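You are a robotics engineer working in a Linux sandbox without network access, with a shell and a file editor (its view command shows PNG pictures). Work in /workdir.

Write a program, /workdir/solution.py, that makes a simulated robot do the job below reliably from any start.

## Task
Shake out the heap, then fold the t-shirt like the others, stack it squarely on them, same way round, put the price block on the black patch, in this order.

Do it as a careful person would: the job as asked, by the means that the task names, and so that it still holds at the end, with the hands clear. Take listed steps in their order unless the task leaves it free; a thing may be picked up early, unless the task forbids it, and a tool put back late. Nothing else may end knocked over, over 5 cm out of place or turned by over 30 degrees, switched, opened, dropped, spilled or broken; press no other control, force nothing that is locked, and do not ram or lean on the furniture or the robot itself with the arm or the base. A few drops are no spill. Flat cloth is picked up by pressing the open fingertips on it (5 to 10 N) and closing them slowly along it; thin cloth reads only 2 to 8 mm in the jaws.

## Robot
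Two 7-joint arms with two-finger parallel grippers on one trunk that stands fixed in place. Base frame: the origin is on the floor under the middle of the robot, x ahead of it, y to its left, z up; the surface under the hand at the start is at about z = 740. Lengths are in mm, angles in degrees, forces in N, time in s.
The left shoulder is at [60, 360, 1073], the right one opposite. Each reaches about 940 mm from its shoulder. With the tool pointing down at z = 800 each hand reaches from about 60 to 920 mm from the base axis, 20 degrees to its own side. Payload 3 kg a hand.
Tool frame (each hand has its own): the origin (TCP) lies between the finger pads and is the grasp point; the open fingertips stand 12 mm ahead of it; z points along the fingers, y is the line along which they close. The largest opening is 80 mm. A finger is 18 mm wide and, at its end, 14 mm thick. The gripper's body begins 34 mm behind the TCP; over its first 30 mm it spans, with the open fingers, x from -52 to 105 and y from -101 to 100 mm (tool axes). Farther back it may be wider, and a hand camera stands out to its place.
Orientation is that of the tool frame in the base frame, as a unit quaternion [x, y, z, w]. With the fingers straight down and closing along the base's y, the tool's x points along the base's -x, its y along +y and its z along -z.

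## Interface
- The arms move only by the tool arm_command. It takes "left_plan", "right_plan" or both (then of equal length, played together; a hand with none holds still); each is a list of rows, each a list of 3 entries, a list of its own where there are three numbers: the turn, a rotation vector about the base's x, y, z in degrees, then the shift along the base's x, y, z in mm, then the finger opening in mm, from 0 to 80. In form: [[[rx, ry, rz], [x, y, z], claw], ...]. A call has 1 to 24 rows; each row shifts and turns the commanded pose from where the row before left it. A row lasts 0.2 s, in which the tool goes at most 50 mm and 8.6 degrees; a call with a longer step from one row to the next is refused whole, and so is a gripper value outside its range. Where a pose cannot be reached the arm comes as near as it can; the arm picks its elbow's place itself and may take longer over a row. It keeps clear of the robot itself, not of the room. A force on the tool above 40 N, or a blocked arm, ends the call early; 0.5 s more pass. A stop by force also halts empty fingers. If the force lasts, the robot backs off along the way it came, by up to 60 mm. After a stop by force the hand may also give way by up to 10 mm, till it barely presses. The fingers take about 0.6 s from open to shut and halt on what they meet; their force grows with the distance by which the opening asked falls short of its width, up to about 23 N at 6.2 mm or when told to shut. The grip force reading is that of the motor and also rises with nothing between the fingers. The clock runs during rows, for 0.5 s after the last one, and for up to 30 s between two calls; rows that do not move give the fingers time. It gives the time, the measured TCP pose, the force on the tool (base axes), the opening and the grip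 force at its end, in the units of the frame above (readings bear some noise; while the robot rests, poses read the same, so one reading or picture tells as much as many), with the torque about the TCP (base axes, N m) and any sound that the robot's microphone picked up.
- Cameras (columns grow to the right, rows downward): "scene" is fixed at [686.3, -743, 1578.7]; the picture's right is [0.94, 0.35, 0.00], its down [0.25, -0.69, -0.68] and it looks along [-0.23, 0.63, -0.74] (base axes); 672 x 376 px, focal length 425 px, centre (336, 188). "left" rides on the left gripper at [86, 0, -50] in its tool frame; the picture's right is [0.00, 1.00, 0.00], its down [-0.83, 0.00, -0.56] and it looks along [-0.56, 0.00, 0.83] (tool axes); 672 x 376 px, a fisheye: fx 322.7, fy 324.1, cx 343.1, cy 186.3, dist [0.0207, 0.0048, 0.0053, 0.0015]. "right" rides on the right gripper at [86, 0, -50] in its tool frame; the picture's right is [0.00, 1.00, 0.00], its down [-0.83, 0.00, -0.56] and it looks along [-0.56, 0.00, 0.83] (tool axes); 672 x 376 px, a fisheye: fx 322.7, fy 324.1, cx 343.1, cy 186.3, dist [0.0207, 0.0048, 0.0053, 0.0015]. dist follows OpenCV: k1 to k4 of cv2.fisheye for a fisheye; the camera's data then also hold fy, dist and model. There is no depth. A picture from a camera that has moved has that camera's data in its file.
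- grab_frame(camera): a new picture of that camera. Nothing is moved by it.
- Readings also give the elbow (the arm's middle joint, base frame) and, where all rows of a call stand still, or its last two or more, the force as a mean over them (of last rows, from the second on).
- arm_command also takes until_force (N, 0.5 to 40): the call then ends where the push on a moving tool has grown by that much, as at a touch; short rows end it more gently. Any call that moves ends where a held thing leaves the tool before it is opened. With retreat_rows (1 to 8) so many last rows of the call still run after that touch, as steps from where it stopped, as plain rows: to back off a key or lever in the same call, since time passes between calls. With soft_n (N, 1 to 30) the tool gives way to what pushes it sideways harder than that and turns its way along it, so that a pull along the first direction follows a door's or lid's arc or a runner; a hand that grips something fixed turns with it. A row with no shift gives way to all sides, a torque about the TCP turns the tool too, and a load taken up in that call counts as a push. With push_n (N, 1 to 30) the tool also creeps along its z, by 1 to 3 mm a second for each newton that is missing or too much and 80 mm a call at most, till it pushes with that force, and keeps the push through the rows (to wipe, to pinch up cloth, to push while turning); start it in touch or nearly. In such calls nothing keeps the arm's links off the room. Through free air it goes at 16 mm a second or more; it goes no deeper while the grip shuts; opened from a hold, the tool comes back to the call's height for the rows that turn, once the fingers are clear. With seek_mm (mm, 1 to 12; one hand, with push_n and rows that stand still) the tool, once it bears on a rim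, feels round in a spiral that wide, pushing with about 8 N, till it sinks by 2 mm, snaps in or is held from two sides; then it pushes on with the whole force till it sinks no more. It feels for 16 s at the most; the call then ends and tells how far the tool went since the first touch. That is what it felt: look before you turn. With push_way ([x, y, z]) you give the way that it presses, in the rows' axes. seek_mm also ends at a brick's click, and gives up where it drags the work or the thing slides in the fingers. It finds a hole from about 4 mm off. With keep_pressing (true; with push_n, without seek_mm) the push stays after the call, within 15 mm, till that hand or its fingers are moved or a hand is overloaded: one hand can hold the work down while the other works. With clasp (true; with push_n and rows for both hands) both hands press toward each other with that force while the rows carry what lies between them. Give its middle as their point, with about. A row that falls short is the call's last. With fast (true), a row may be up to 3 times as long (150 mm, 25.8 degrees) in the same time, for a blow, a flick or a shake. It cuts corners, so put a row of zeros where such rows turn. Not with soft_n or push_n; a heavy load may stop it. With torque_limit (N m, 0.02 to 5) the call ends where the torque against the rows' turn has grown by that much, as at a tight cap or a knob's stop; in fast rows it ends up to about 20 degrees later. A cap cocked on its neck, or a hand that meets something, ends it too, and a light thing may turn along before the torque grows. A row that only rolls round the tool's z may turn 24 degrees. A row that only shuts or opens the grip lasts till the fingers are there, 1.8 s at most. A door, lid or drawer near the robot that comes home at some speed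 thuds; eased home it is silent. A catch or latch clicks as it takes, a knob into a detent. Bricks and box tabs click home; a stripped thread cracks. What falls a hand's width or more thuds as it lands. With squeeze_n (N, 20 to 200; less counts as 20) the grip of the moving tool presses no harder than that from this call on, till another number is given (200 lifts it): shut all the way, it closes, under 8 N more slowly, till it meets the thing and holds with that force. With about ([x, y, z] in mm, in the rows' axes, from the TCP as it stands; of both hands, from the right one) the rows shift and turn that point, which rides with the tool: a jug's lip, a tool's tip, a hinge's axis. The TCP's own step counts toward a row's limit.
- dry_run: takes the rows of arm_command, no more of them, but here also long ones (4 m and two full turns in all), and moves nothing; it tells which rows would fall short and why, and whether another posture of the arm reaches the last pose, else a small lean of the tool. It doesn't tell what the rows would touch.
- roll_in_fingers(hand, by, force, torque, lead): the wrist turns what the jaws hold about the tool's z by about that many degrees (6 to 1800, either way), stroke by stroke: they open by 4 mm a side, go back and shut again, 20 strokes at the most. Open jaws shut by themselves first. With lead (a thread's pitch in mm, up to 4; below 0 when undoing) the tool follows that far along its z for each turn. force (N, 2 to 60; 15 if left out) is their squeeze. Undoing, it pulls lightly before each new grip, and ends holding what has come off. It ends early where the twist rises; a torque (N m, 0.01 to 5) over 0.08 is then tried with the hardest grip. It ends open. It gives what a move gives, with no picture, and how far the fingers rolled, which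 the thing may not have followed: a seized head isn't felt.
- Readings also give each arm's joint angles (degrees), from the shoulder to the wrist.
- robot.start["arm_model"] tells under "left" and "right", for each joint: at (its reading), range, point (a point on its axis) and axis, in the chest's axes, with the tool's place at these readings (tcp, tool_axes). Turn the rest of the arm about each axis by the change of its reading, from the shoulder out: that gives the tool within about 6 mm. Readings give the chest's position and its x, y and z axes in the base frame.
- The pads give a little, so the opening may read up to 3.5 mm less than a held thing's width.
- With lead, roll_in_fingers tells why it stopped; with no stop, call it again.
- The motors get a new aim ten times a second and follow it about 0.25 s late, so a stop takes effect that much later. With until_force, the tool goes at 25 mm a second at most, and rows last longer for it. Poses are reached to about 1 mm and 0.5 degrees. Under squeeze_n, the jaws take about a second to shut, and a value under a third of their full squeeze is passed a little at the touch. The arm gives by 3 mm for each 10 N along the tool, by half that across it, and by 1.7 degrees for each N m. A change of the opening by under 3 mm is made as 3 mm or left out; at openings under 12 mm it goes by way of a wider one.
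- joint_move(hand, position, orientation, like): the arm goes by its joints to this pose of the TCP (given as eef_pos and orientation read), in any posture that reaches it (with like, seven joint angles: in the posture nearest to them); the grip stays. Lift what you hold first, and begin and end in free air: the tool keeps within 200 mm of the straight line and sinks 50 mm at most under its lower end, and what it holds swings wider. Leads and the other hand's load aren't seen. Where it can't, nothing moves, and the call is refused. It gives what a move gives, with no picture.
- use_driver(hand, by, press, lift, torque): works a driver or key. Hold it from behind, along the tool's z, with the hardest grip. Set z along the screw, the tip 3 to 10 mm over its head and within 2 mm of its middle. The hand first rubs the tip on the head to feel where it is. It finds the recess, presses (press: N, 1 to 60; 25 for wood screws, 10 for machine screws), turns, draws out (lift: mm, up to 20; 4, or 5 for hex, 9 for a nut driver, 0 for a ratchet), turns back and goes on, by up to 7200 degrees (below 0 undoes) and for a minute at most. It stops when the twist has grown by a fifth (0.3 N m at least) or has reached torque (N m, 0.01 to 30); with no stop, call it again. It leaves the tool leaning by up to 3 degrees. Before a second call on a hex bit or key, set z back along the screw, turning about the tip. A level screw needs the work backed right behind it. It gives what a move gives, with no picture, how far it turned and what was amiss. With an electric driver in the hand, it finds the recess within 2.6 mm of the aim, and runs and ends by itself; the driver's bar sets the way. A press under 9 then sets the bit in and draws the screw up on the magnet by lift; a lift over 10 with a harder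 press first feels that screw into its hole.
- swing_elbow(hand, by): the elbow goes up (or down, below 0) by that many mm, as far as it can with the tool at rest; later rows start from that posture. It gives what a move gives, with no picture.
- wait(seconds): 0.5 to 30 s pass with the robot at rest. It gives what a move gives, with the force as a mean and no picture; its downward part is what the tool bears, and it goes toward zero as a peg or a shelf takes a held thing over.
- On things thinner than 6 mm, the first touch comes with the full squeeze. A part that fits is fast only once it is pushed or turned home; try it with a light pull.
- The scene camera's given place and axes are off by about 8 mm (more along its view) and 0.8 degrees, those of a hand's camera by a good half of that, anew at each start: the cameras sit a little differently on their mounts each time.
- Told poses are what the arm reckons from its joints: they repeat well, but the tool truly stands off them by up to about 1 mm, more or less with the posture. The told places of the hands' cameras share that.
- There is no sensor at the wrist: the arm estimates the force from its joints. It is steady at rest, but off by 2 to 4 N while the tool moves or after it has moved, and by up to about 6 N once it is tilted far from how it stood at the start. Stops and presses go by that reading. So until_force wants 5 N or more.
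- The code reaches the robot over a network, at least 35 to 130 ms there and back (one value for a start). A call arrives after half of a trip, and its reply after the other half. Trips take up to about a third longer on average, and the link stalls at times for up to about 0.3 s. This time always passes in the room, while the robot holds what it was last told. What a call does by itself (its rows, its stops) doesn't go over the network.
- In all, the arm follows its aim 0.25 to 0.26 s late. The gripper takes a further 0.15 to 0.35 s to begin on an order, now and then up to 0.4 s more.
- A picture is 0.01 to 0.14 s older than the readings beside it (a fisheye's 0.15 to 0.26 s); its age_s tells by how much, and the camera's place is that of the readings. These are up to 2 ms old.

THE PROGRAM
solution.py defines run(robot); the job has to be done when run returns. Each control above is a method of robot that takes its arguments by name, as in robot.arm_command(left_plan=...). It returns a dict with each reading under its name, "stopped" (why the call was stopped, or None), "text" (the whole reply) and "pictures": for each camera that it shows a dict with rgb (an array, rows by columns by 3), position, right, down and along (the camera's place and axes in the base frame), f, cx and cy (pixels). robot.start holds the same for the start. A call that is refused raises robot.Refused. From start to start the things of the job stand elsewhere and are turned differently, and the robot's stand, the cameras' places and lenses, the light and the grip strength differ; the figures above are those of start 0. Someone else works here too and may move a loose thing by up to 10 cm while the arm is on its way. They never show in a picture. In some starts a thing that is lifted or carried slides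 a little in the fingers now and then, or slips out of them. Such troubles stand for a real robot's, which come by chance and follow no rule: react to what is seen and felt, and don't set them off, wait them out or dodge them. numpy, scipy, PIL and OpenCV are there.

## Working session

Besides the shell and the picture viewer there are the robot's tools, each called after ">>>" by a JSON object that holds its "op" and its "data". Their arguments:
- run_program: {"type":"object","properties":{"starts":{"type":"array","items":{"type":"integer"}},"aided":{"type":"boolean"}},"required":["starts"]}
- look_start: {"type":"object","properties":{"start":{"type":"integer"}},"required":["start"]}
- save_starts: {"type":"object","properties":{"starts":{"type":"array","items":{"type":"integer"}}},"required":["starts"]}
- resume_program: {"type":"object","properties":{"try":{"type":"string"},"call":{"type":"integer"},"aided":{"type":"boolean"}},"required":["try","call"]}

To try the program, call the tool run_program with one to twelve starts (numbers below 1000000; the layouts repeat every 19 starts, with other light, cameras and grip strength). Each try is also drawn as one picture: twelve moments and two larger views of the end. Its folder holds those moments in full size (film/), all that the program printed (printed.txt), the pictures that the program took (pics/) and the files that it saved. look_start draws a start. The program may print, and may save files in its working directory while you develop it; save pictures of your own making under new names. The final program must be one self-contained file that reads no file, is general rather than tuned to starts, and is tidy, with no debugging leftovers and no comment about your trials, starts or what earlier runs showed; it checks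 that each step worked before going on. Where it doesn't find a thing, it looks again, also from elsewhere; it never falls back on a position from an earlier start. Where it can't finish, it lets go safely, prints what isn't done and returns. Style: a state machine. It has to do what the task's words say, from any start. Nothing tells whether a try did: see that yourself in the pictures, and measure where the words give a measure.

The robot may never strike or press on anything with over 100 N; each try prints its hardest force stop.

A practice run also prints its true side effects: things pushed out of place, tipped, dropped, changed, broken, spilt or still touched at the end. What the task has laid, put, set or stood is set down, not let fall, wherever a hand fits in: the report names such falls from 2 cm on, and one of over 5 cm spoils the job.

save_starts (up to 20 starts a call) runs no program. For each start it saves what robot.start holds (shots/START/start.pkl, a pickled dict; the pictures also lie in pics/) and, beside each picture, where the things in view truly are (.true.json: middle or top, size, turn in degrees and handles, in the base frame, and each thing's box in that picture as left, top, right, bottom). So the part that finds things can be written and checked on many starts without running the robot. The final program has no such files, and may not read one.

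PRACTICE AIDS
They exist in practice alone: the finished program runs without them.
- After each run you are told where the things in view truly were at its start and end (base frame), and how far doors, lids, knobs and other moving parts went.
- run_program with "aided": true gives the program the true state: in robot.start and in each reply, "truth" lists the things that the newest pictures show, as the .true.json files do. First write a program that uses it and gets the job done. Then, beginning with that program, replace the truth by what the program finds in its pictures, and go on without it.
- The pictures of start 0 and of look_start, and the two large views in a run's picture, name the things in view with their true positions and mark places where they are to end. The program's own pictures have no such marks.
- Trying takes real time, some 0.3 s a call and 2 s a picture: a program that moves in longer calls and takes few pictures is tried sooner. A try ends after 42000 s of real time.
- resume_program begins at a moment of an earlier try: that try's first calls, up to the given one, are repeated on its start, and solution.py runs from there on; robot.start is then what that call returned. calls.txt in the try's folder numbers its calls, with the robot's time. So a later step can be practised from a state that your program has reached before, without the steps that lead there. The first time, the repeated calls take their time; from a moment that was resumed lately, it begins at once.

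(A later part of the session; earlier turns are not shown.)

```bash
cd /workdir; ls; ls dev; wc -l dev/*.py; ls runs
```

```text
__pycache__
dev
pics
runs
shots
solution.py
start0
base.py
e1.py
e10.py
e11.py
e12.py
e13.py
e14.py
e15.py
e16.py
e17.py
e18.py
e2.py
e3.py
e4.py
e5.py
e6.py
e7.py
e8.py
e9.py
fold.py
geo.py
kin.py
mk.sh
mont.py
runner.py
survey.py
unfold.py
zoom.py
  170 dev/base.py
   14 dev/e1.py
   36 dev/e10.py
   26 dev/e11.py
   21 dev/e12.py
   10 dev/e13.py
   21 dev/e14.py
   22 dev/e15.py
   32 dev/e16.py
   33 dev/e17.py
   19 dev/e18.py
   23 dev/e2.py
   40 dev/e3.py
   21 dev/e4.py
    6 dev/e5.py
   50 dev/e6.py
    1 dev/e7.py
   17 dev/e8.py
   15 dev/e9.py
   53 dev/fold.py
   22 dev/geo.py
   40 dev/kin.py
   13 dev/mont.py
    5 dev/runner.py
   97 dev/survey.py
   90 dev/unfold.py
   18 dev/zoom.py
  915 total
002_start0
003_start0
003_start2
003_start7
004_start0
004_start11
004_start12
004_start13
004_start2
004_start7
005_start3
005_start7
006_start1
006_start10
006_start11
006_start15
006_start16
006_start17
006_start18
006_start2
006_start4
006_start5
006_start6
006_start8
007_start0
007_start11
007_start16
007_start18
007_start2
007_start8
008_start0
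008_start16
008_start18
008_start2
008_start5
008_start6
008_start8
009_start0
010_start0
011_start0
012_start0
013_start0
014_start0
015_start2
016_start2
017_start2
018_start2
019_start2
020_start0
020_start15
020_start8
```

```bash
cd /workdir; cat dev/base.py; cat dev/kin.py
```

```text
import time, json, pickle, math
import numpy as np, cv2
from scipy.spatial.transform import Rotation as Rot
from scipy import ndimage as ndi

TABLE = 740.0
DOWN = Rot.from_quat([0, 1, 0, 0])
SH = {'left': np.array([60., 360., 1073.]), 'right': np.array([60., -360., 1073.])}
OTHER = {'left': 'right', 'right': 'left'}
SIDE = {'left': 1, 'right': -1}
LOG = None
MODEL = '800495ad060000000000007d94288c046c656674947d94288c026174945d942847403451eb851eb85247c00c3d70a3d70a3d4740140a3d70a3d70a47405d933333333333473fd70a3d70a3d70a4740504e147ae147ae47403930a3d70a3d71658c0572616e6765945d94285d942847c064800000000000474064800000000000655d942847c058c00000000000474058c00000000000655d942847c064800000000000474064800000000000655d9428474018000000000000474065c00000000000655d942847c064800000000000474064800000000000655d942847c040800000000000474066600000000000655d942847c06a20000000000047405dc0000000000065658c05706f696e74945d94285d942847404e000000000000474076800000000000470000000000000000655d942847404e000000000000474076800000000000470000000000000000655d9428474044e66666666666474076eccccccccccd474073b66666666666655d942847405d0ccccccccccd474074b80000000000474074080000000000655d942847407ceccccccccccd47406503333333333347406d4ccccccccccd655d942847407ceccccccccccd47406503333333333347406d4ccccccccccd655d9428474080f3333333333347406053333333333347405fd9999999999a65658c0461786973945d94285d942847000000000000000047000000000000000047bff0000000000000655d9428473fd63886594af4f1473fee027525460aa6470000000000000000655d9428473fad8adab9f559b447bf95e9e1b089a02747bfeff06f69446738655d9428473fdb5dcc63f14120473feced916872b021473f761e4f765fd8ae655d942847bfea4b5dcc63f141473fd8b780346dc5d6473fdad42c3c9eecc0655d9428473fdb367a0f9096bc473fecf694467381d847bf33a92a30553261655d9428473f2a36e2eb1c432d473f33a92a30553261473ff000000000000065658c06736c69646573945d942889898989898989658c03746370945d9428474080f3333333333347406053333333333347403b666666666666658c09746f6f6c5f61786573945d94285d942847bff000000000000047bf3a36e2eb1c432d473f2a36e2eb1c432d655d942847bf3a36e2eb1c432d473ff000000000000047bf33a92a30553261655d942847bf2a36e2eb1c432d47bf33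a92a3055326147bff00000000000006565758c057269676874947d942868035d942847401270a3d70a3d7147c0380a3d70a3d70a474012d70a3d70a3d74740629ccccccccccd4740028f5c28f5c28f47404b8f5c28f5c28f47401e5c28f5c28f5c6568055d94285d942847c064800000000000474064800000000000655d942847c058c00000000000474058c00000000000655d942847c064800000000000474064800000000000655d9428474018000000000000474065c00000000000655d942847c064800000000000474064800000000000655d942847c040800000000000474066600000000000655d942847c06a20000000000047405dc000000000006565680e5d94285d942847404e00000000000047c076800000000000470000000000000000655d942847404e00000000000047c076800000000000470000000000000000655d942847c05113333333333347c07724cccccccccd47407209999999999a655d942847401800000000000047c07659999999999a47407421999999999a655d9428474076c8000000000047c073280000000000474065400000000000655d9428474076c8000000000047c073280000000000474065400000000000655d942847407c3b333333333347c0726e666666666647404f733333333333656568175d94285d9428470000000000000000470000000000000000473ff0000000000000655d942847bfb495182a9930be473fefe5c91d14e3bd470000000000000000655d942847bfd9fbe76c8b439647bfa0be0ded288ce7473fed39c0ebedfa44655d942847bfc3d07c84b5dcc6473fef98c7e28240b847bfa119ce075f6fd2655d9428473fea0346dc5d6388473fbbac710cb295ea47bfe24f765fd8adac655d942847bfc0e219652bd3c3473fefb8bac710cb2947bf2a36e2eb1c432d655d942847bf33a92a3055326147bf2a36e2eb1c432d47bff0000000000000656568205d9428898989898989896568225d942847407c39999999999a47c0726e666666666647c0428ccccccccccd6568245d94285d942847bff0000000000000473f2a36e2eb1c432d473f33a92a30553261655d9428473f2a36e2eb1c432d473ff000000000000047bf2a36e2eb1c432d655d942847bf33a92a3055326147bf2a36e2eb1c432d47bff0000000000000656575752e'
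def log(*a):
    global LOG
    if LOG is None: LOG = open('log.txt', 'w')
    print(*a, file=LOG, flush=True)
def V(*a): return np.array(a, float)
def at(p, z): return np.array([p[0], p[1], z], float)
def unit(v):
    v = np.asarray(v, float); return v / (np.linalg.norm(v) + 1e-12)
def dirv(a): return V(math.cos(math.radians(a)), math.sin(math.radians(a)))
def ang(v): return math.degrees(math.atan2(v[1], v[0]))
def perp(v): return V(-v[1], v[0])
def wrap(a, period=360): return (a + period / 2) % period - period / 2
def down(yaw=0.0, tilt=0.0, toward=None):
    """fingers lean by tilt toward the direction (default: yaw)"""
    d = dirv(yaw) if toward is None else unit(toward[:2])
    return Rot.from_rotvec(V(d[1], -d[0], 0) * tilt, degrees=True) * Rot.from_euler('z', yaw, degrees=True) * DOWN
def azim(h, p): return ang(np.asarray(p[:2]) - SH[h][:2])
def jaw_yaw(h, p, d, near=None):
    """yaw that closes along d"""
    ref = azim(h, p) if near is None else near
    return ref + wrap(ang(d) - 90 - ref, 180)

def project(pic, P):
    d = np.asarray(P, float) - pic['position']
    x, y, z = d @ pic['right'], d @ pic['down'], d @ pic['along']
    if pic.get('model') == 'fisheye':
        r = np.hypot(x, y) + 1e-9; th = np.arctan2(r, z); k = pic['dist']; t2 = th * th
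        td = th * (1 + t2 * (k[0] + t2 * (k[1] + t2 * (k[2] + t2 * k[3]))))
        u, v = pic['cx'] + pic['f'] * td * x / r, pic['cy'] + pic['fy'] * td * y / r
        bad = th > 1.1
    else:
        u, v = pic['cx'] + pic['f'] * x / z, pic['cy'] + pic['f'] * y / z; bad = z < 1
    return np.where(bad, -99, u), np.where(bad, -99, v)
class Map:
    def __init__(s, c, half=360, res=2.0):
        s.c = np.array(c[:2], float); s.res = res; s.n = int(2 * half / res)
        i = np.arange(s.n); s.XY = s.xy(np.dstack(np.meshgrid(i, i)))
    def xy(s, cr): return s.c + (s.n / 2 - np.asarray(cr, float)[..., ::-1]) * s.res
    def px(s, p): return (s.n / 2 - (np.asarray(p, float)[..., :2] - s.c) / s.res)[..., ::-1]
    def warp(s, pic, z, img=None):
        u, v = project(pic, np.dstack([s.XY, np.full(s.XY.shape[:2], z)]))
        return cv2.remap(np.ascontiguousarray(pic['rgb'] if img is None else img), u.astype('f4'), v.astype('f4'), cv2.INTER_LINEAR)
def green(rgb):
    f = cv2.GaussianBlur(rgb.astype('f4'), (0, 0), 0.8) + 4
    return (np.log(f[..., 1] / f[..., 0]) > 0.13) & (np.log(f[..., 1] / f[..., 2]) > 0.03)
def blob(m, mp, avoid=None):
    if avoid is not None: m = m & (np.linalg.norm(mp.XY - avoid[:2], axis=2) > 150)
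    m = cv2.morphologyEx(m.astype('u1'), cv2.MORPH_OPEN, np.ones((2, 2), 'u1'))
    m = cv2.morphologyEx(m, cv2.MORPH_CLOSE, np.ones((3, 3), 'u1'))
    lab, n = ndi.label(m)
    return ndi.binary_fill_holes(lab == 1 + np.argmax(np.bincount(lab.ravel())[1:]))

class Bot:
    def __init__(s, robot):
        s.r = robot; robot.start.setdefault('arm_model', pickle.loads(bytes.fromhex(MODEL))); s.last = robot.start; s.t0 = time.time(); s.n = 0; s.k = 0
        s.grip = {h: (s.last[h + '_width'] if s.last[h + '_width'] > 20 else 0.0) for h in ('left', 'right')}
        s.grip = {h: min(80., g) for h, g in s.grip.items()}
        s.aim = {}; s.arm = {h: Arm(robot.start['arm_model'][h], V(0, 0, 1073)) for h in SH}
    def pos(s, h): return np.array(s.last[h + '_eef_pos'], float)
    def rot(s, h): return Rot.from_quat(s.last[h + '_orientation'])
    def yaw(s, h):
        y = s.rot(h).apply([0, 1, 0]); a = azim(h, s.pos(h)) - 45 * SIDE[h]
        return a + wrap(ang(y) - 90 - a)
    def log(s, tag=''):
        l = s.last
        log(f"#{s.k} [{time.time()-s.t0:.0f}s sim {l['time_s']:.1f}] {tag}", *[f"| {h[0]} {np.round(l[h+'_eef_pos'],1).tolist()} F{l[h+'_contact_force']} w{l[h+'_width']} g{l[h+'_gripper_force']} E{np.round(l[h+'_elbow']).astype(int).tolist()} q{np.round(l[h+'_joint angles']).astype(int).tolist()}" for h in ('left', 'right')])
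        for line in l['text'].split('\n'):
            if not line.startswith(('left_', 'right_', 'chest', 'time_s', 'left joints', 'right joints', 'truth', 'stops so far')): log('      >>', line[:400])
    def cmd(s, tag='', **kw):
        s.k += 1; s.last = s.r.arm_command(**kw); s.log(tag)
        if s.last['stopped']: s.aim = {}
        return s.last
    def path(s, paths, tag='', step=45., turn=8., **kw):
        """paths: hand -> list of (pos, rot, grip, step); None keeps."""
        cur = {h: s.aim.get(h, (s.pos(h), s.rot(h))) for h in paths}
        rows = {h: [] for h in paths}
        for i in range(len(next(iter(paths.values())))):
            seg = {}; n = 1
            for h in paths:
                p, r, g, st = (list(paths[h][i]) + [None, None, None])[:4]
                p = cur[h][0] if p is None else np.array(p, float); r = cur[h][1] if r is None else r
                if g is not None: s.grip[h] = float(g)
                d = p - cur[h][0]; w = (r * cur[h][1].inv()).as_rotvec(degrees=True)
                n = max(n, math.ceil(np.linalg.norm(d) / (st or step)), math.ceil(np.linalg.norm(w) / turn))
                seg[h] = (d, w); cur[h] = (p, r)
            for h in paths:
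                rows[h] += [[(seg[h][1] / n).tolist(), (seg[h][0] / n).tolist(), s.grip[h]]] * n
        N = len(next(iter(rows.values())))
        try: s.vet(rows, tag)
        except RuntimeError as e:
            s.k += 1; t = s.r.dry_run(**{h + '_plan': rows[h][:24] for h in rows})['text']; log('   VET', e, '| dry:', t[:300])
            if 'fall short' in t: raise
        s.aim.update(cur)
        for a in range(0, N, 24):
            s.cmd(tag, **{h + '_plan': rows[h][a:a + 24] for h in rows}, **kw)
            if s.last['stopped']:
                if 'until_force' in kw: return s.last
                raise RuntimeError(tag + s.last['stopped'])
        for h in paths:
            e = np.linalg.norm(s.pos(h) - cur[h][0])
            if e > 15: raise RuntimeError(f'{tag} {h} off by {e:.0f}')
        return s.last
    def vet(s, rows, tag):
        q = {h: np.radians(s.last[h + '_joint angles']) for h in SH}; cur = {h: s.aim.get(h, (s.pos(h), s.rot(h))) for h in SH}
        balls = {h: s.arm[h].follow(q[h], *cur[h])[2] for h in SH}; least = 999
        for i in range(len(next(iter(rows.values())))):
            for h in rows:
                cur[h] = (cur[h][0] + rows[h][i][1], Rot.from_rotvec(rows[h][i][0], degrees=True) * cur[h][1])
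                q[h], e, balls[h] = s.arm[h].follow(q[h], *cur[h], n=8)
                if e > 6: raise RuntimeError(f'{tag}: {h} cannot reach row {i} {cur[h][0].round()} e={e:.0f} q={np.degrees(q[h]).round()}')
            least = min(least, gap(balls['left'], balls['right']))
            if least < 5: raise RuntimeError(f'{tag}: arms meet in row {i}')
        if least < 60: log(f'      gap {least:.0f}')
    def go(s, h, p=None, r=None, g=None, **kw): return s.path({h: [(p, r, g)]}, **kw)
    def hold(s, grips, tag='grip', **kw):
        for h in grips: s.grip[h] = float(grips[h][-1])
        return s.cmd(tag, **{h + '_plan': [[[0, 0, 0], [0, 0, 0], float(g)] for g in grips[h]] for h in grips}, **kw)
    def snap(s, cam, name=''):
        s.k += 1; r = s.r.grab_frame(camera=cam); p = r['pictures'][cam]
        s.n += 1; s.seen = r
        s.name = name = f'{s.n:02d}{name}'
        pickle.dump({'pic': p, 'truth': r.get('truth'), 'read': {k: v for k, v in r.items() if k not in ('pictures', 'truth', 'arm_model')}}, open(f'v_{name}_{cam}.pkl', 'wb'))
        t = shirt(r)
        log(f'#{s.k} snap', name, {k: np.round(t[k], 2).tolist() for k in t if k in ('own_corners', 'neck', 'lies_open', 'top_z')} if t else '')
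        return p
    def look_pose(s, h, c, height=430, yaw=None, lean=8):
        yaw = azim(h, c) if yaw is None else yaw
        r = down(yaw, lean + 3 - 34)
        cam = at(c[:2] - dirv(yaw) * height * math.tan(math.radians(lean)), TABLE + height)
        return cam - r.apply([86, 0, -50]), r
    def top(s, h, c, name='', z=744, avoid=None):
        pic = s.snap(h, name); mp = Map(c)
        m, w = cloth(pic, mp, z, None if avoid is None else np.linalg.norm(mp.XY - avoid[:2], axis=2) > 150)
        s.vis = mp.warp(pic, z)[..., ::-1].copy(); t = shirt(s.seen); s.mp = mp
        for x in range(-1000, 1500, 100):
            for y in range(-1000, 1000, 100): s.mark(V(x, y), (0, 0, 0), 1)
        if t:
            for i, q in enumerate(t['own_corners'] + [t['neck']]): s.mark(q, [(0, 0, 255), (0, 128, 255), (255, 0, 0), (255, 255, 0), (255, 0, 255)][i], 3)
        s.mark()
        return mp, m, w
    def mark(s, q=None, col=(0, 255, 255), r=6):
        if q is not None: cv2.circle(s.vis, tuple(int(a) for a in s.mp.px(q)), r, col, 1)
        if r == 6: cv2.imwrite(f't_{s.name}.png', s.vis)
    def pinch(s, grips, w=36, z=752., tag='pinch'):
        """grips: hand -> (point, rot)"""
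        s.path({h: [(at(p, 830), r, w), (at(p, 770),), (at(p, z), None, None, 5)] for h, (p, r) in grips.items()}, tag + ' down')
        s.hold({h: [0] for h in grips}, tag=tag + ' shut')
def things(r):
    t = r.get('truth') or []
    return t['things'] if isinstance(t, dict) else t
def thing(r, name):
    for t in things(r):
        if t['name'] == name: return t
def shirt(r): return thing(r, 'green t-shirt')
def tip(mp, m, d):
    """farthest point along d and the inward direction there"""
    P = mp.XY[m]; q = P[np.argmax(P @ d)]
    return q, unit(P[np.linalg.norm(P - q, axis=1) < 40].mean(0) - q)

def rodrigues(a, t):
    K = np.array([[0, -a[2], a[1]], [a[2], 0, -a[0]], [-a[1], a[0], 0]])
    return np.eye(3) + math.sin(t) * K + (1 - math.cos(t)) * K @ K
class Arm:
    TOOL = np.array([[0, 0, -207, 55], [0, 0, -130, 50], [0, 70, -65, 40], [0, -70, -65, 40], [0, 0, -65, 50], [86, 0, -50, 28], [0, 0, -10, 25]], float)
    def __init__(s, m, chest):
        s.q0 = np.radians(m['at']); s.lo, s.hi = np.radians(m['range']).T
        s.p = np.array(m['point']) + chest; s.a = np.array([unit(a) for a in m['axis']])
        s.tcp = np.array(m['tcp']) + chest; s.R = Rot.from_matrix(np.array(m['tool_axes']).T).as_matrix()
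    def fk(s, q):
        R, t = np.eye(3), np.zeros(3); P, A = [], []
        for p, a, d in zip(s.p, s.a, q - s.q0):
            P.append(R @ p + t); A.append(R @ a)
            R = R @ rodrigues(a, d); t = P[-1] - R @ p
        return R @ s.tcp + t, R @ s.R, np.array(P), np.array(A)
    def follow(s, q, pos, rot, n=4):
        Rg = rot.as_matrix()
        for i in range(n + 1):
            t, R, P, A = s.fk(q)
            D = Rg @ R.T
            e = np.r_[pos - t, 150 * V(D[2, 1] - D[1, 2], D[0, 2] - D[2, 0], D[1, 0] - D[0, 1])]
            if i == n or np.linalg.norm(e) < .5: break
            J = np.vstack([np.cross(A, t - P).T, 300 * A.T])
            dq = J.T @ np.linalg.solve(J @ J.T + 400 * np.eye(6), e)
            q = np.clip(q + dq / max(1, np.abs(dq).max() / .2), s.lo + .03, s.hi - .03)
        w = np.linspace(0, 1, 5)[:, None]
        balls = np.vstack([np.c_[P[1] + w * (P[3] - P[1]), [65] * 5], np.c_[P[3] + w * (P[5] - P[3]), [60] * 5], np.c_[t + s.TOOL[:, :3] @ R.T, s.TOOL[:, 3]]])
        return q, np.linalg.norm(e), balls
def gap(a, b): return (np.linalg.norm(a[:, None, :3] - b[None, :, :3], axis=2) - a[:, None, 3] - b[None, :, 3]).min()
def reach(h, p, r):
    """distance shoulder-wrist (max 719)"""
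    z = r.apply([0, 0, 1]); d = p - 207 * z - SH[h]; al = d @ z
    return math.hypot(al, np.linalg.norm(d - al * z) - 88)
def pose(h, p, yaw, tilt=0, toward=None, lim=700, most=60):
    """lean outward as far as reach needs"""
    for t in range(0, most + 1, 2):
        r = down(0, t, p[:2] - SH[h][:2]) * DOWN.inv() * down(yaw, tilt, toward)
        if reach(h, p, r) < lim: break
    return p, r
```

```bash
cd /workdir; cat dev/survey.py; cat dev/unfold.py
```

```text
def logim(rgb, s=0.8): return np.log(cv2.GaussianBlur(rgb.astype('f4'), (0, 0), s) + 4)
def clear_view(pic):
    m = np.ones(pic['rgb'].shape[:2], 'f4'); m[270:, :250] = 0; m[270:, 440:] = 0; m[:3] = m[-3:] = 0; m[:, :25] = m[:, -25:] = 0
    return m
def find_shirts(pics):
    mp = Map(V(600, 0), 800, 4)
    ok = np.array([mp.warp(p, 770, clear_view(p)) > .99 for p in pics])
    near = np.argmax([o / np.linalg.norm(mp.XY - p['position'][:2] + 1e-3, axis=2) for o, p in zip(ok, pics)], 0)
    pick = lambda L: np.choose(near, L)
    g = pick([mp.warp(p, 770, green(p['rgb']).astype('f4')) for p in pics]) > .5
    warm = []
    for p, o in zip(pics, ok):
        f = mp.warp(p, 754, logim(p['rgb'])); warm.append(f[..., 0] - f[..., 2])
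    warm = pick(warm)
    lab, n = ndi.label(ndi.binary_closing(g, iterations=2)); found = []
    for i in range(1, n + 1):
        m = lab == i
        if m.sum() * 16 < 8000: continue
        ring = ndi.binary_dilation(m, iterations=10) & ~ndi.binary_dilation(m, iterations=2)
        found.append((np.percentile(warm[ring], 85) - np.percentile(warm[ring], 25), mp.XY[m]))
    found.sort(key=lambda f: f[0])
    return found[0][1], found[-1][1], [round(float(f[0]), 2) for f in found]
def find_table(pics, inside):
    """rectangle (normals, offsets) of the strongest straight edges in the table's plane round the given points"""
    c = inside.mean(0); mp = Map(c, 800, 4); n = mp.n
    grads = []; seen = []
    for p in pics:
        ok = ndi.binary_erosion(mp.warp(p, TABLE, clear_view(p)) > .99, iterations=3) & (mp.XY[..., 0] > 195); seen.append(ok.astype('f4'))
        f = mp.warp(p, TABLE, logim(p['rgb'])); f = np.dstack([f[..., 1], 2 * (f[..., 0] - f[..., 2])])
        f = cv2.GaussianBlur(f, (0, 0), 1.0)
        grads.append(np.concatenate([-np.gradient(f, axis=0), -np.gradient(f, axis=1)], 2) * ok[..., None])
    best = None
    def sides(a):
        out = []
        for d in (dirv(a), dirv(a + 90)):
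            s = np.arange(-760, 760, 4.); t = np.arange(-420, 420, 12.)
            q = mp.px(c + s[:, None, None] * d + t[None, :, None] * perp(d)).astype('f4')
            e = []
            for g, ok in zip(grads, seen):
                r = cv2.remap(g, q[..., 0], q[..., 1], cv2.INTER_LINEAR)
                r = cv2.blur(r[..., :2] * d[0] + r[..., 2:] * d[1], (5, 1))
                e.append(np.where(cv2.remap(ok, q[..., 0], q[..., 1], 0) > 0, ndi.maximum_filter1d(np.linalg.norm(r, axis=2), 3, axis=0), np.inf))
            e = np.min(e, 0); e = np.clip(np.where(np.isinf(e), 0, e) - .015, 0, .05).mean(1)
            span = (inside - c) @ d
            for sg, lim in ((1, span.max()), (-1, -span.min())):
                w = np.where(sg * s > lim, e, 0); i = np.argmax(w)
                out.append((w[i], sg * d, sg * (s[i] + c @ d)))
        return out
    score = lambda o: sum(sorted(x[0] for x in o)[-2:])
    a = max(np.arange(0, 90, 3.), key=lambda a: score(sides(a)))
    a = max(a + np.arange(-2, 2.1, 1), key=lambda a: score(sides(a)))
    return [e for e in sides(a) if e[0] > .024]
def room(P, edges, spots):
    """distance of points to the table's edge and to things"""
    d = np.min([off - P @ n for _, n, off in edges], 0)
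    for c, r in spots: d = np.minimum(d, np.linalg.norm(P - c, axis=-1) - r)
    return d
def work_frame(edges, spots):
    best = []
    g = np.dstack(np.meshgrid(np.arange(350, 800, 10.), np.arange(-500, 500, 10.))).reshape(-1, 2)
    for a in range(-45, 46, 5):
        u, v = dirv(a), dirv(a + 90)
        P = g[:, None] + np.array([s * u + t * v for s in (-190, 0, 190) for t in (-190, 0, 190)])
        m = np.minimum(room(P, edges, spots).min(1), 40)
        for h in SH:
            for s, t, lim in ((190, 100, 790), (150, 210, 790), (0, -60, 780)):
                m = np.minimum(m, lim - np.linalg.norm(g + s * u + SIDE[h] * t * v - SH[h][:2], axis=1))
            m = np.minimum(m, np.linalg.norm(g - 170 * u + SIDE[h] * 180 * v - SH[h][:2], axis=1) - 300)
        m = m - .15 * abs(a) - .02 * np.linalg.norm(g, axis=1)
        best.append((m.max(), g[np.argmax(m)], a))
    return max(best, key=lambda b: b[0])

def cloth(pic, mp, z=744, near=None):
    """the shirt's outline in a map, and its print"""
    g = mp.warp(pic, z, green(pic['rgb']).astype('f4')) > .5
    g = cv2.morphologyEx(g.astype('u1'), cv2.MORPH_OPEN, np.ones((2, 2), 'u1')) > 0
    if near is not None: g &= near
    lab, n = ndi.label(ndi.binary_dilation(g, iterations=4))
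    g &= lab == 1 + np.argmax(np.bincount(lab[g])[1:])
    dist = ndi.distance_transform_edt(~g) * mp.res
    hull = ndi.binary_fill_holes(ndi.distance_transform_edt(dist < 50) * mp.res > 50)
    f = mp.warp(pic, z, logim(pic['rgb'])); warm = f[..., 0] - f[..., 2]
    ring = (dist > 20) & (dist < 50) & (f[..., 1] > 2)
    white = hull & ~g & (warm < np.median(warm[ring]) - .08) & (f[..., 1] > np.median(f[..., 1][g]) + .55)
    white = ndi.binary_opening(white, iterations=2)
    m = ndi.binary_fill_holes(ndi.binary_closing(g | white, iterations=2))
    return m, white
def corners(mp, m, radius=30, most=.36):
    k = int(radius / mp.res); disk = (np.hypot(*np.mgrid[-k:k + 1, -k:k + 1]) <= k).astype('f4')
    frac = np.where(m & ~ndi.binary_erosion(m), cv2.filter2D(m.astype('f4'), -1, disk / disk.sum()), 1)
    P = mp.XY[m]; out = []
    while frac.min() < most:
        i = np.unravel_index(np.argmin(frac), frac.shape); q = mp.XY[i]
        out.append((q, unit(P[np.linalg.norm(P - q, axis=1) < 40].mean(0) - q), float(frac[i])))
        frac[np.linalg.norm(mp.XY - q, axis=2) < 35] = 1
    return out

def survey(b):
    b.path({h: [(V(440, 250 * SIDE[h], 1200), down(0))] for h in SH}); pics = [b.snap(h, 'far') for h in SH]; blk = thing(b.seen, 'price block')
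    b.path({h: [(V(400, 250 * SIDE[h], 1200), down(0, -25))] for h in SH}); pics += [b.snap(h, 'near') for h in SH]
    blk = blk or thing(b.seen, 'price block')
    heap, pile, _ = find_shirts(pics); edges = find_table(pics, np.vstack([heap, pile]))
    _, C, a = work_frame(edges, [(pile.mean(0), 150), (V(*blk['centre'][:2]), 45)])
    log('frame', C, a, heap.mean(0), pile.mean(0))
    b.C, b.a, b.pile, b.pics = C, a, pile.mean(0), pics
    return heap.mean(0)
def park(b, h):
    a = min(0, azim('right', b.pile)) if h == 'right' else 10
    return at(SH[h][:2] + dirv(a) * 390, 1020), down(a)
def nearer(p): return min(SH, key=lambda h: np.linalg.norm(p[:2] - SH[h][:2]))
def seq(*w): return {h: [x[h] for x in w] for h in w[0]}
def view(b, c, name, height=500, z=744, h=None):
    h = h or nearer(c); o = OTHER[h]
    up = {k: (at(b.pos(k), max(b.pos(k)[2], 870)),) for k in SH}
    lp, lr = b.look_pose(h, c, height, lean=6)
    b.path(seq(up, {h: (at(lp * .5 + b.pos(h) * .5, max(b.pos(h)[2], lp[2] - 120)), down(azim(h, c)), 80), o: park(b, o)}, {h: (lp, lr), o: park(b, o)}), 'view')
    return b.top(h, c, name, z=z, avoid=b.pile)
def cover(mp, m, P):
    q = np.round(mp.px(P)).astype(int).clip(0, mp.n - 1); return m[q[..., 1], q[..., 0]]
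def patch(o, e1, e2, r1, r2):
    return (o + np.arange(*r1, 4.)[:, None, None] * e1 + np.arange(*r2, 4.)[None, :, None] * e2).reshape(-1, 2)
def find_hem(mp, m):
    cs = corners(mp, m, most=.4); best = (0, None)
    for p, _, _ in cs:
        for q, _, _ in cs:
            w = np.linalg.norm(q - p)
            if not 255 < w < 315: continue
            e = (q - p) / w; n = perp(e)
            s = cover(mp, m, patch(p, e, n, (10, w - 10), (10, 150))).mean()
            for r1, r2 in (((0, w), (-40, -12)), ((-40, -14), (0, 120)), ((w + 14, w + 40), (0, 120))): s *= 1 - cover(mp, m, patch(p, e, n, r1, r2)).mean()
            if s > best[0]: best = (s, (p, q, n))
    return best
def cuff_score(mp, m, k, cs):
    for j in cs:
        w = np.linalg.norm(j[0] - k[0])
        if 58 < w < 95:
            e = (j[0] - k[0]) / w; n = perp(e) * np.sign(perp(e) @ k[1])
            if cover(mp, m, patch(k[0], e, n, (8, w - 8), (8, 30))).mean() > .95 and cover(mp, m, patch(k[0], e, n, (0, w), (-25, -10))).mean() < .05: return 1
    return 0
def two_hand_lay(b, length, way=-1, end=None, shake=True):
    C, a = b.C, b.a; u, v = dirv(a), dirv(a + 90)
    L = np.linalg.norm((b.pos('left') - b.pos('right'))) / 2; log('half span', L)
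    turn = wrap(a + 90 - ang(b.pos('left') - b.pos('right')))
    yaw = {h: float(np.clip(b.yaw(h) + turn, *sorted((a + 45 * SIDE[h], a - 90 * SIDE[h])))) for h in SH}
    def both(x, z, st=None): return {h: (*pose(h, at(C + u * x + v * SIDE[h] * L, z), yaw[h]), None, st) for h in SH}
    top = TABLE + length + 12; s0 = -way * (length / 2 + 25); s1 = way * length / 2 if end is None else end
    b.path(seq({h: (at(b.pos(h), 900),) for h in SH}, both(0, top + 50)), 'up')
    hi, lo = both(0, top + 120), both(0, top + 40)
    if shake: b.path(seq(hi, hi, lo, lo, hi, hi, lo), 'shake', step=140, fast=True)
    b.path(seq(both(s0 - way * 10, top + 10), both(s0 + way * 40, top - 80), both(s1 - way * 70, 800), both(s1, 768)), 'lay')
    b.path(seq({h: (both(s1 + way * 10, 775)[h][0], None, 40) for h in SH}, {h: (None,) for h in SH}, {h: (both(s1 + way * 15, 800)[h][0],) for h in SH}), 'release')
def spread(b, q, d):
    C, a = b.C, b.a; u, v = dirv(a), dirv(a + 90)
    h = nearer(C); o = OTHER[h]; sd = SIDE[h]; p = q + d * 8
    b.pinch({h: pose(h, at(p, 752), jaw_yaw(h, p, d))})
    T = C - v * sd * 130 + u * 20; yaw = a - 50 * sd
    b.path({h: [(at(p * .8 + T * .2, 980),), pose(h, at(T + v * sd * 30, 1230), yaw), pose(h, at(T - v * sd * 20, 1190), yaw), pose(h, at(T + v * sd * 60, 1080), yaw), pose(h, at(T + v * sd * 340, 830), yaw), pose(h, at(T + v * sd * 400, 790), yaw)]}, 'strip')
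    b.go(o, *b.look_pose(o, T + v * sd * 30, 350, lean=15), 80)
    mp, m, _ = b.top(o, C, 'strip', avoid=b.pile)
    q, d = tip(mp, m, -v * sd); b.mark(q); p = q + d * 8
    b.pinch({o: pose(o, at(p, 752), jaw_yaw(o, p, d, a + 45 * sd))})
    two_hand_lay(b, 300, end=-130)
def unfold(b):
    heap = survey(b); C, a = b.C, b.a; u, v = dirv(a), dirv(a + 90)
    h = nearer(C)
    b.path({h: [b.look_pose(h, heap, 380, lean=14)], OTHER[h]: [park(b, OTHER[h])]})
    mp, m, _ = b.top(h, heap, 'heap', avoid=b.pile)
    for p in b.pics:
        seen = mp.warp(p, 744, clear_view(p)) > .99
        if seen[m].mean() > .9: m &= ndi.binary_dilation(cloth(p, mp, near=np.linalg.norm(mp.XY - heap, axis=2) < 220)[0], iterations=4) | ~seen
    c = mp.XY[m].mean(0); cs = corners(mp, m)
    for k in cs: b.mark(k[0], r=4 + 4 * cuff_score(mp, m, k, cs))
    q, d, _ = max([k for k in cs if np.linalg.norm(k[0] - SH[h][:2]) < 790], key=lambda k: np.linalg.norm(k[0] - c) - 200 * k[2] + 50 * cuff_score(mp, m, k, cs)); b.mark(q)
    for _ in range(3):
        spread(b, q, d)
        mp, m, w = view(b, C, 'laid')
        s, hem = find_hem(mp, m); log('hem', s, hem)
        if s > .8: break
        q, d = tip(mp, m, u)
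    p, q, n = hem; e = unit(q - p); b.mark(p); b.mark(q)
    up = cover(mp, w, patch((p + q) / 2, e, n, (-70, 70), (80, 230))).mean(); log('print', up)
    g = {p @ v > q @ v and 'left' or 'right': (p, unit(n + e)), p @ v > q @ v and 'right' or 'left': (q, unit(n - e))}
    b.pinch({h: pose(h, at(k + d * 10, 752), jaw_yaw(h, k, d, a - 30 * SIDE[h])) for h, (k, d) in g.items()})
    way = np.sign(-n @ u) * (-1 if up > .04 else 1)
    two_hand_lay(b, 370, way)
    return view(b, C, 'flat')
```

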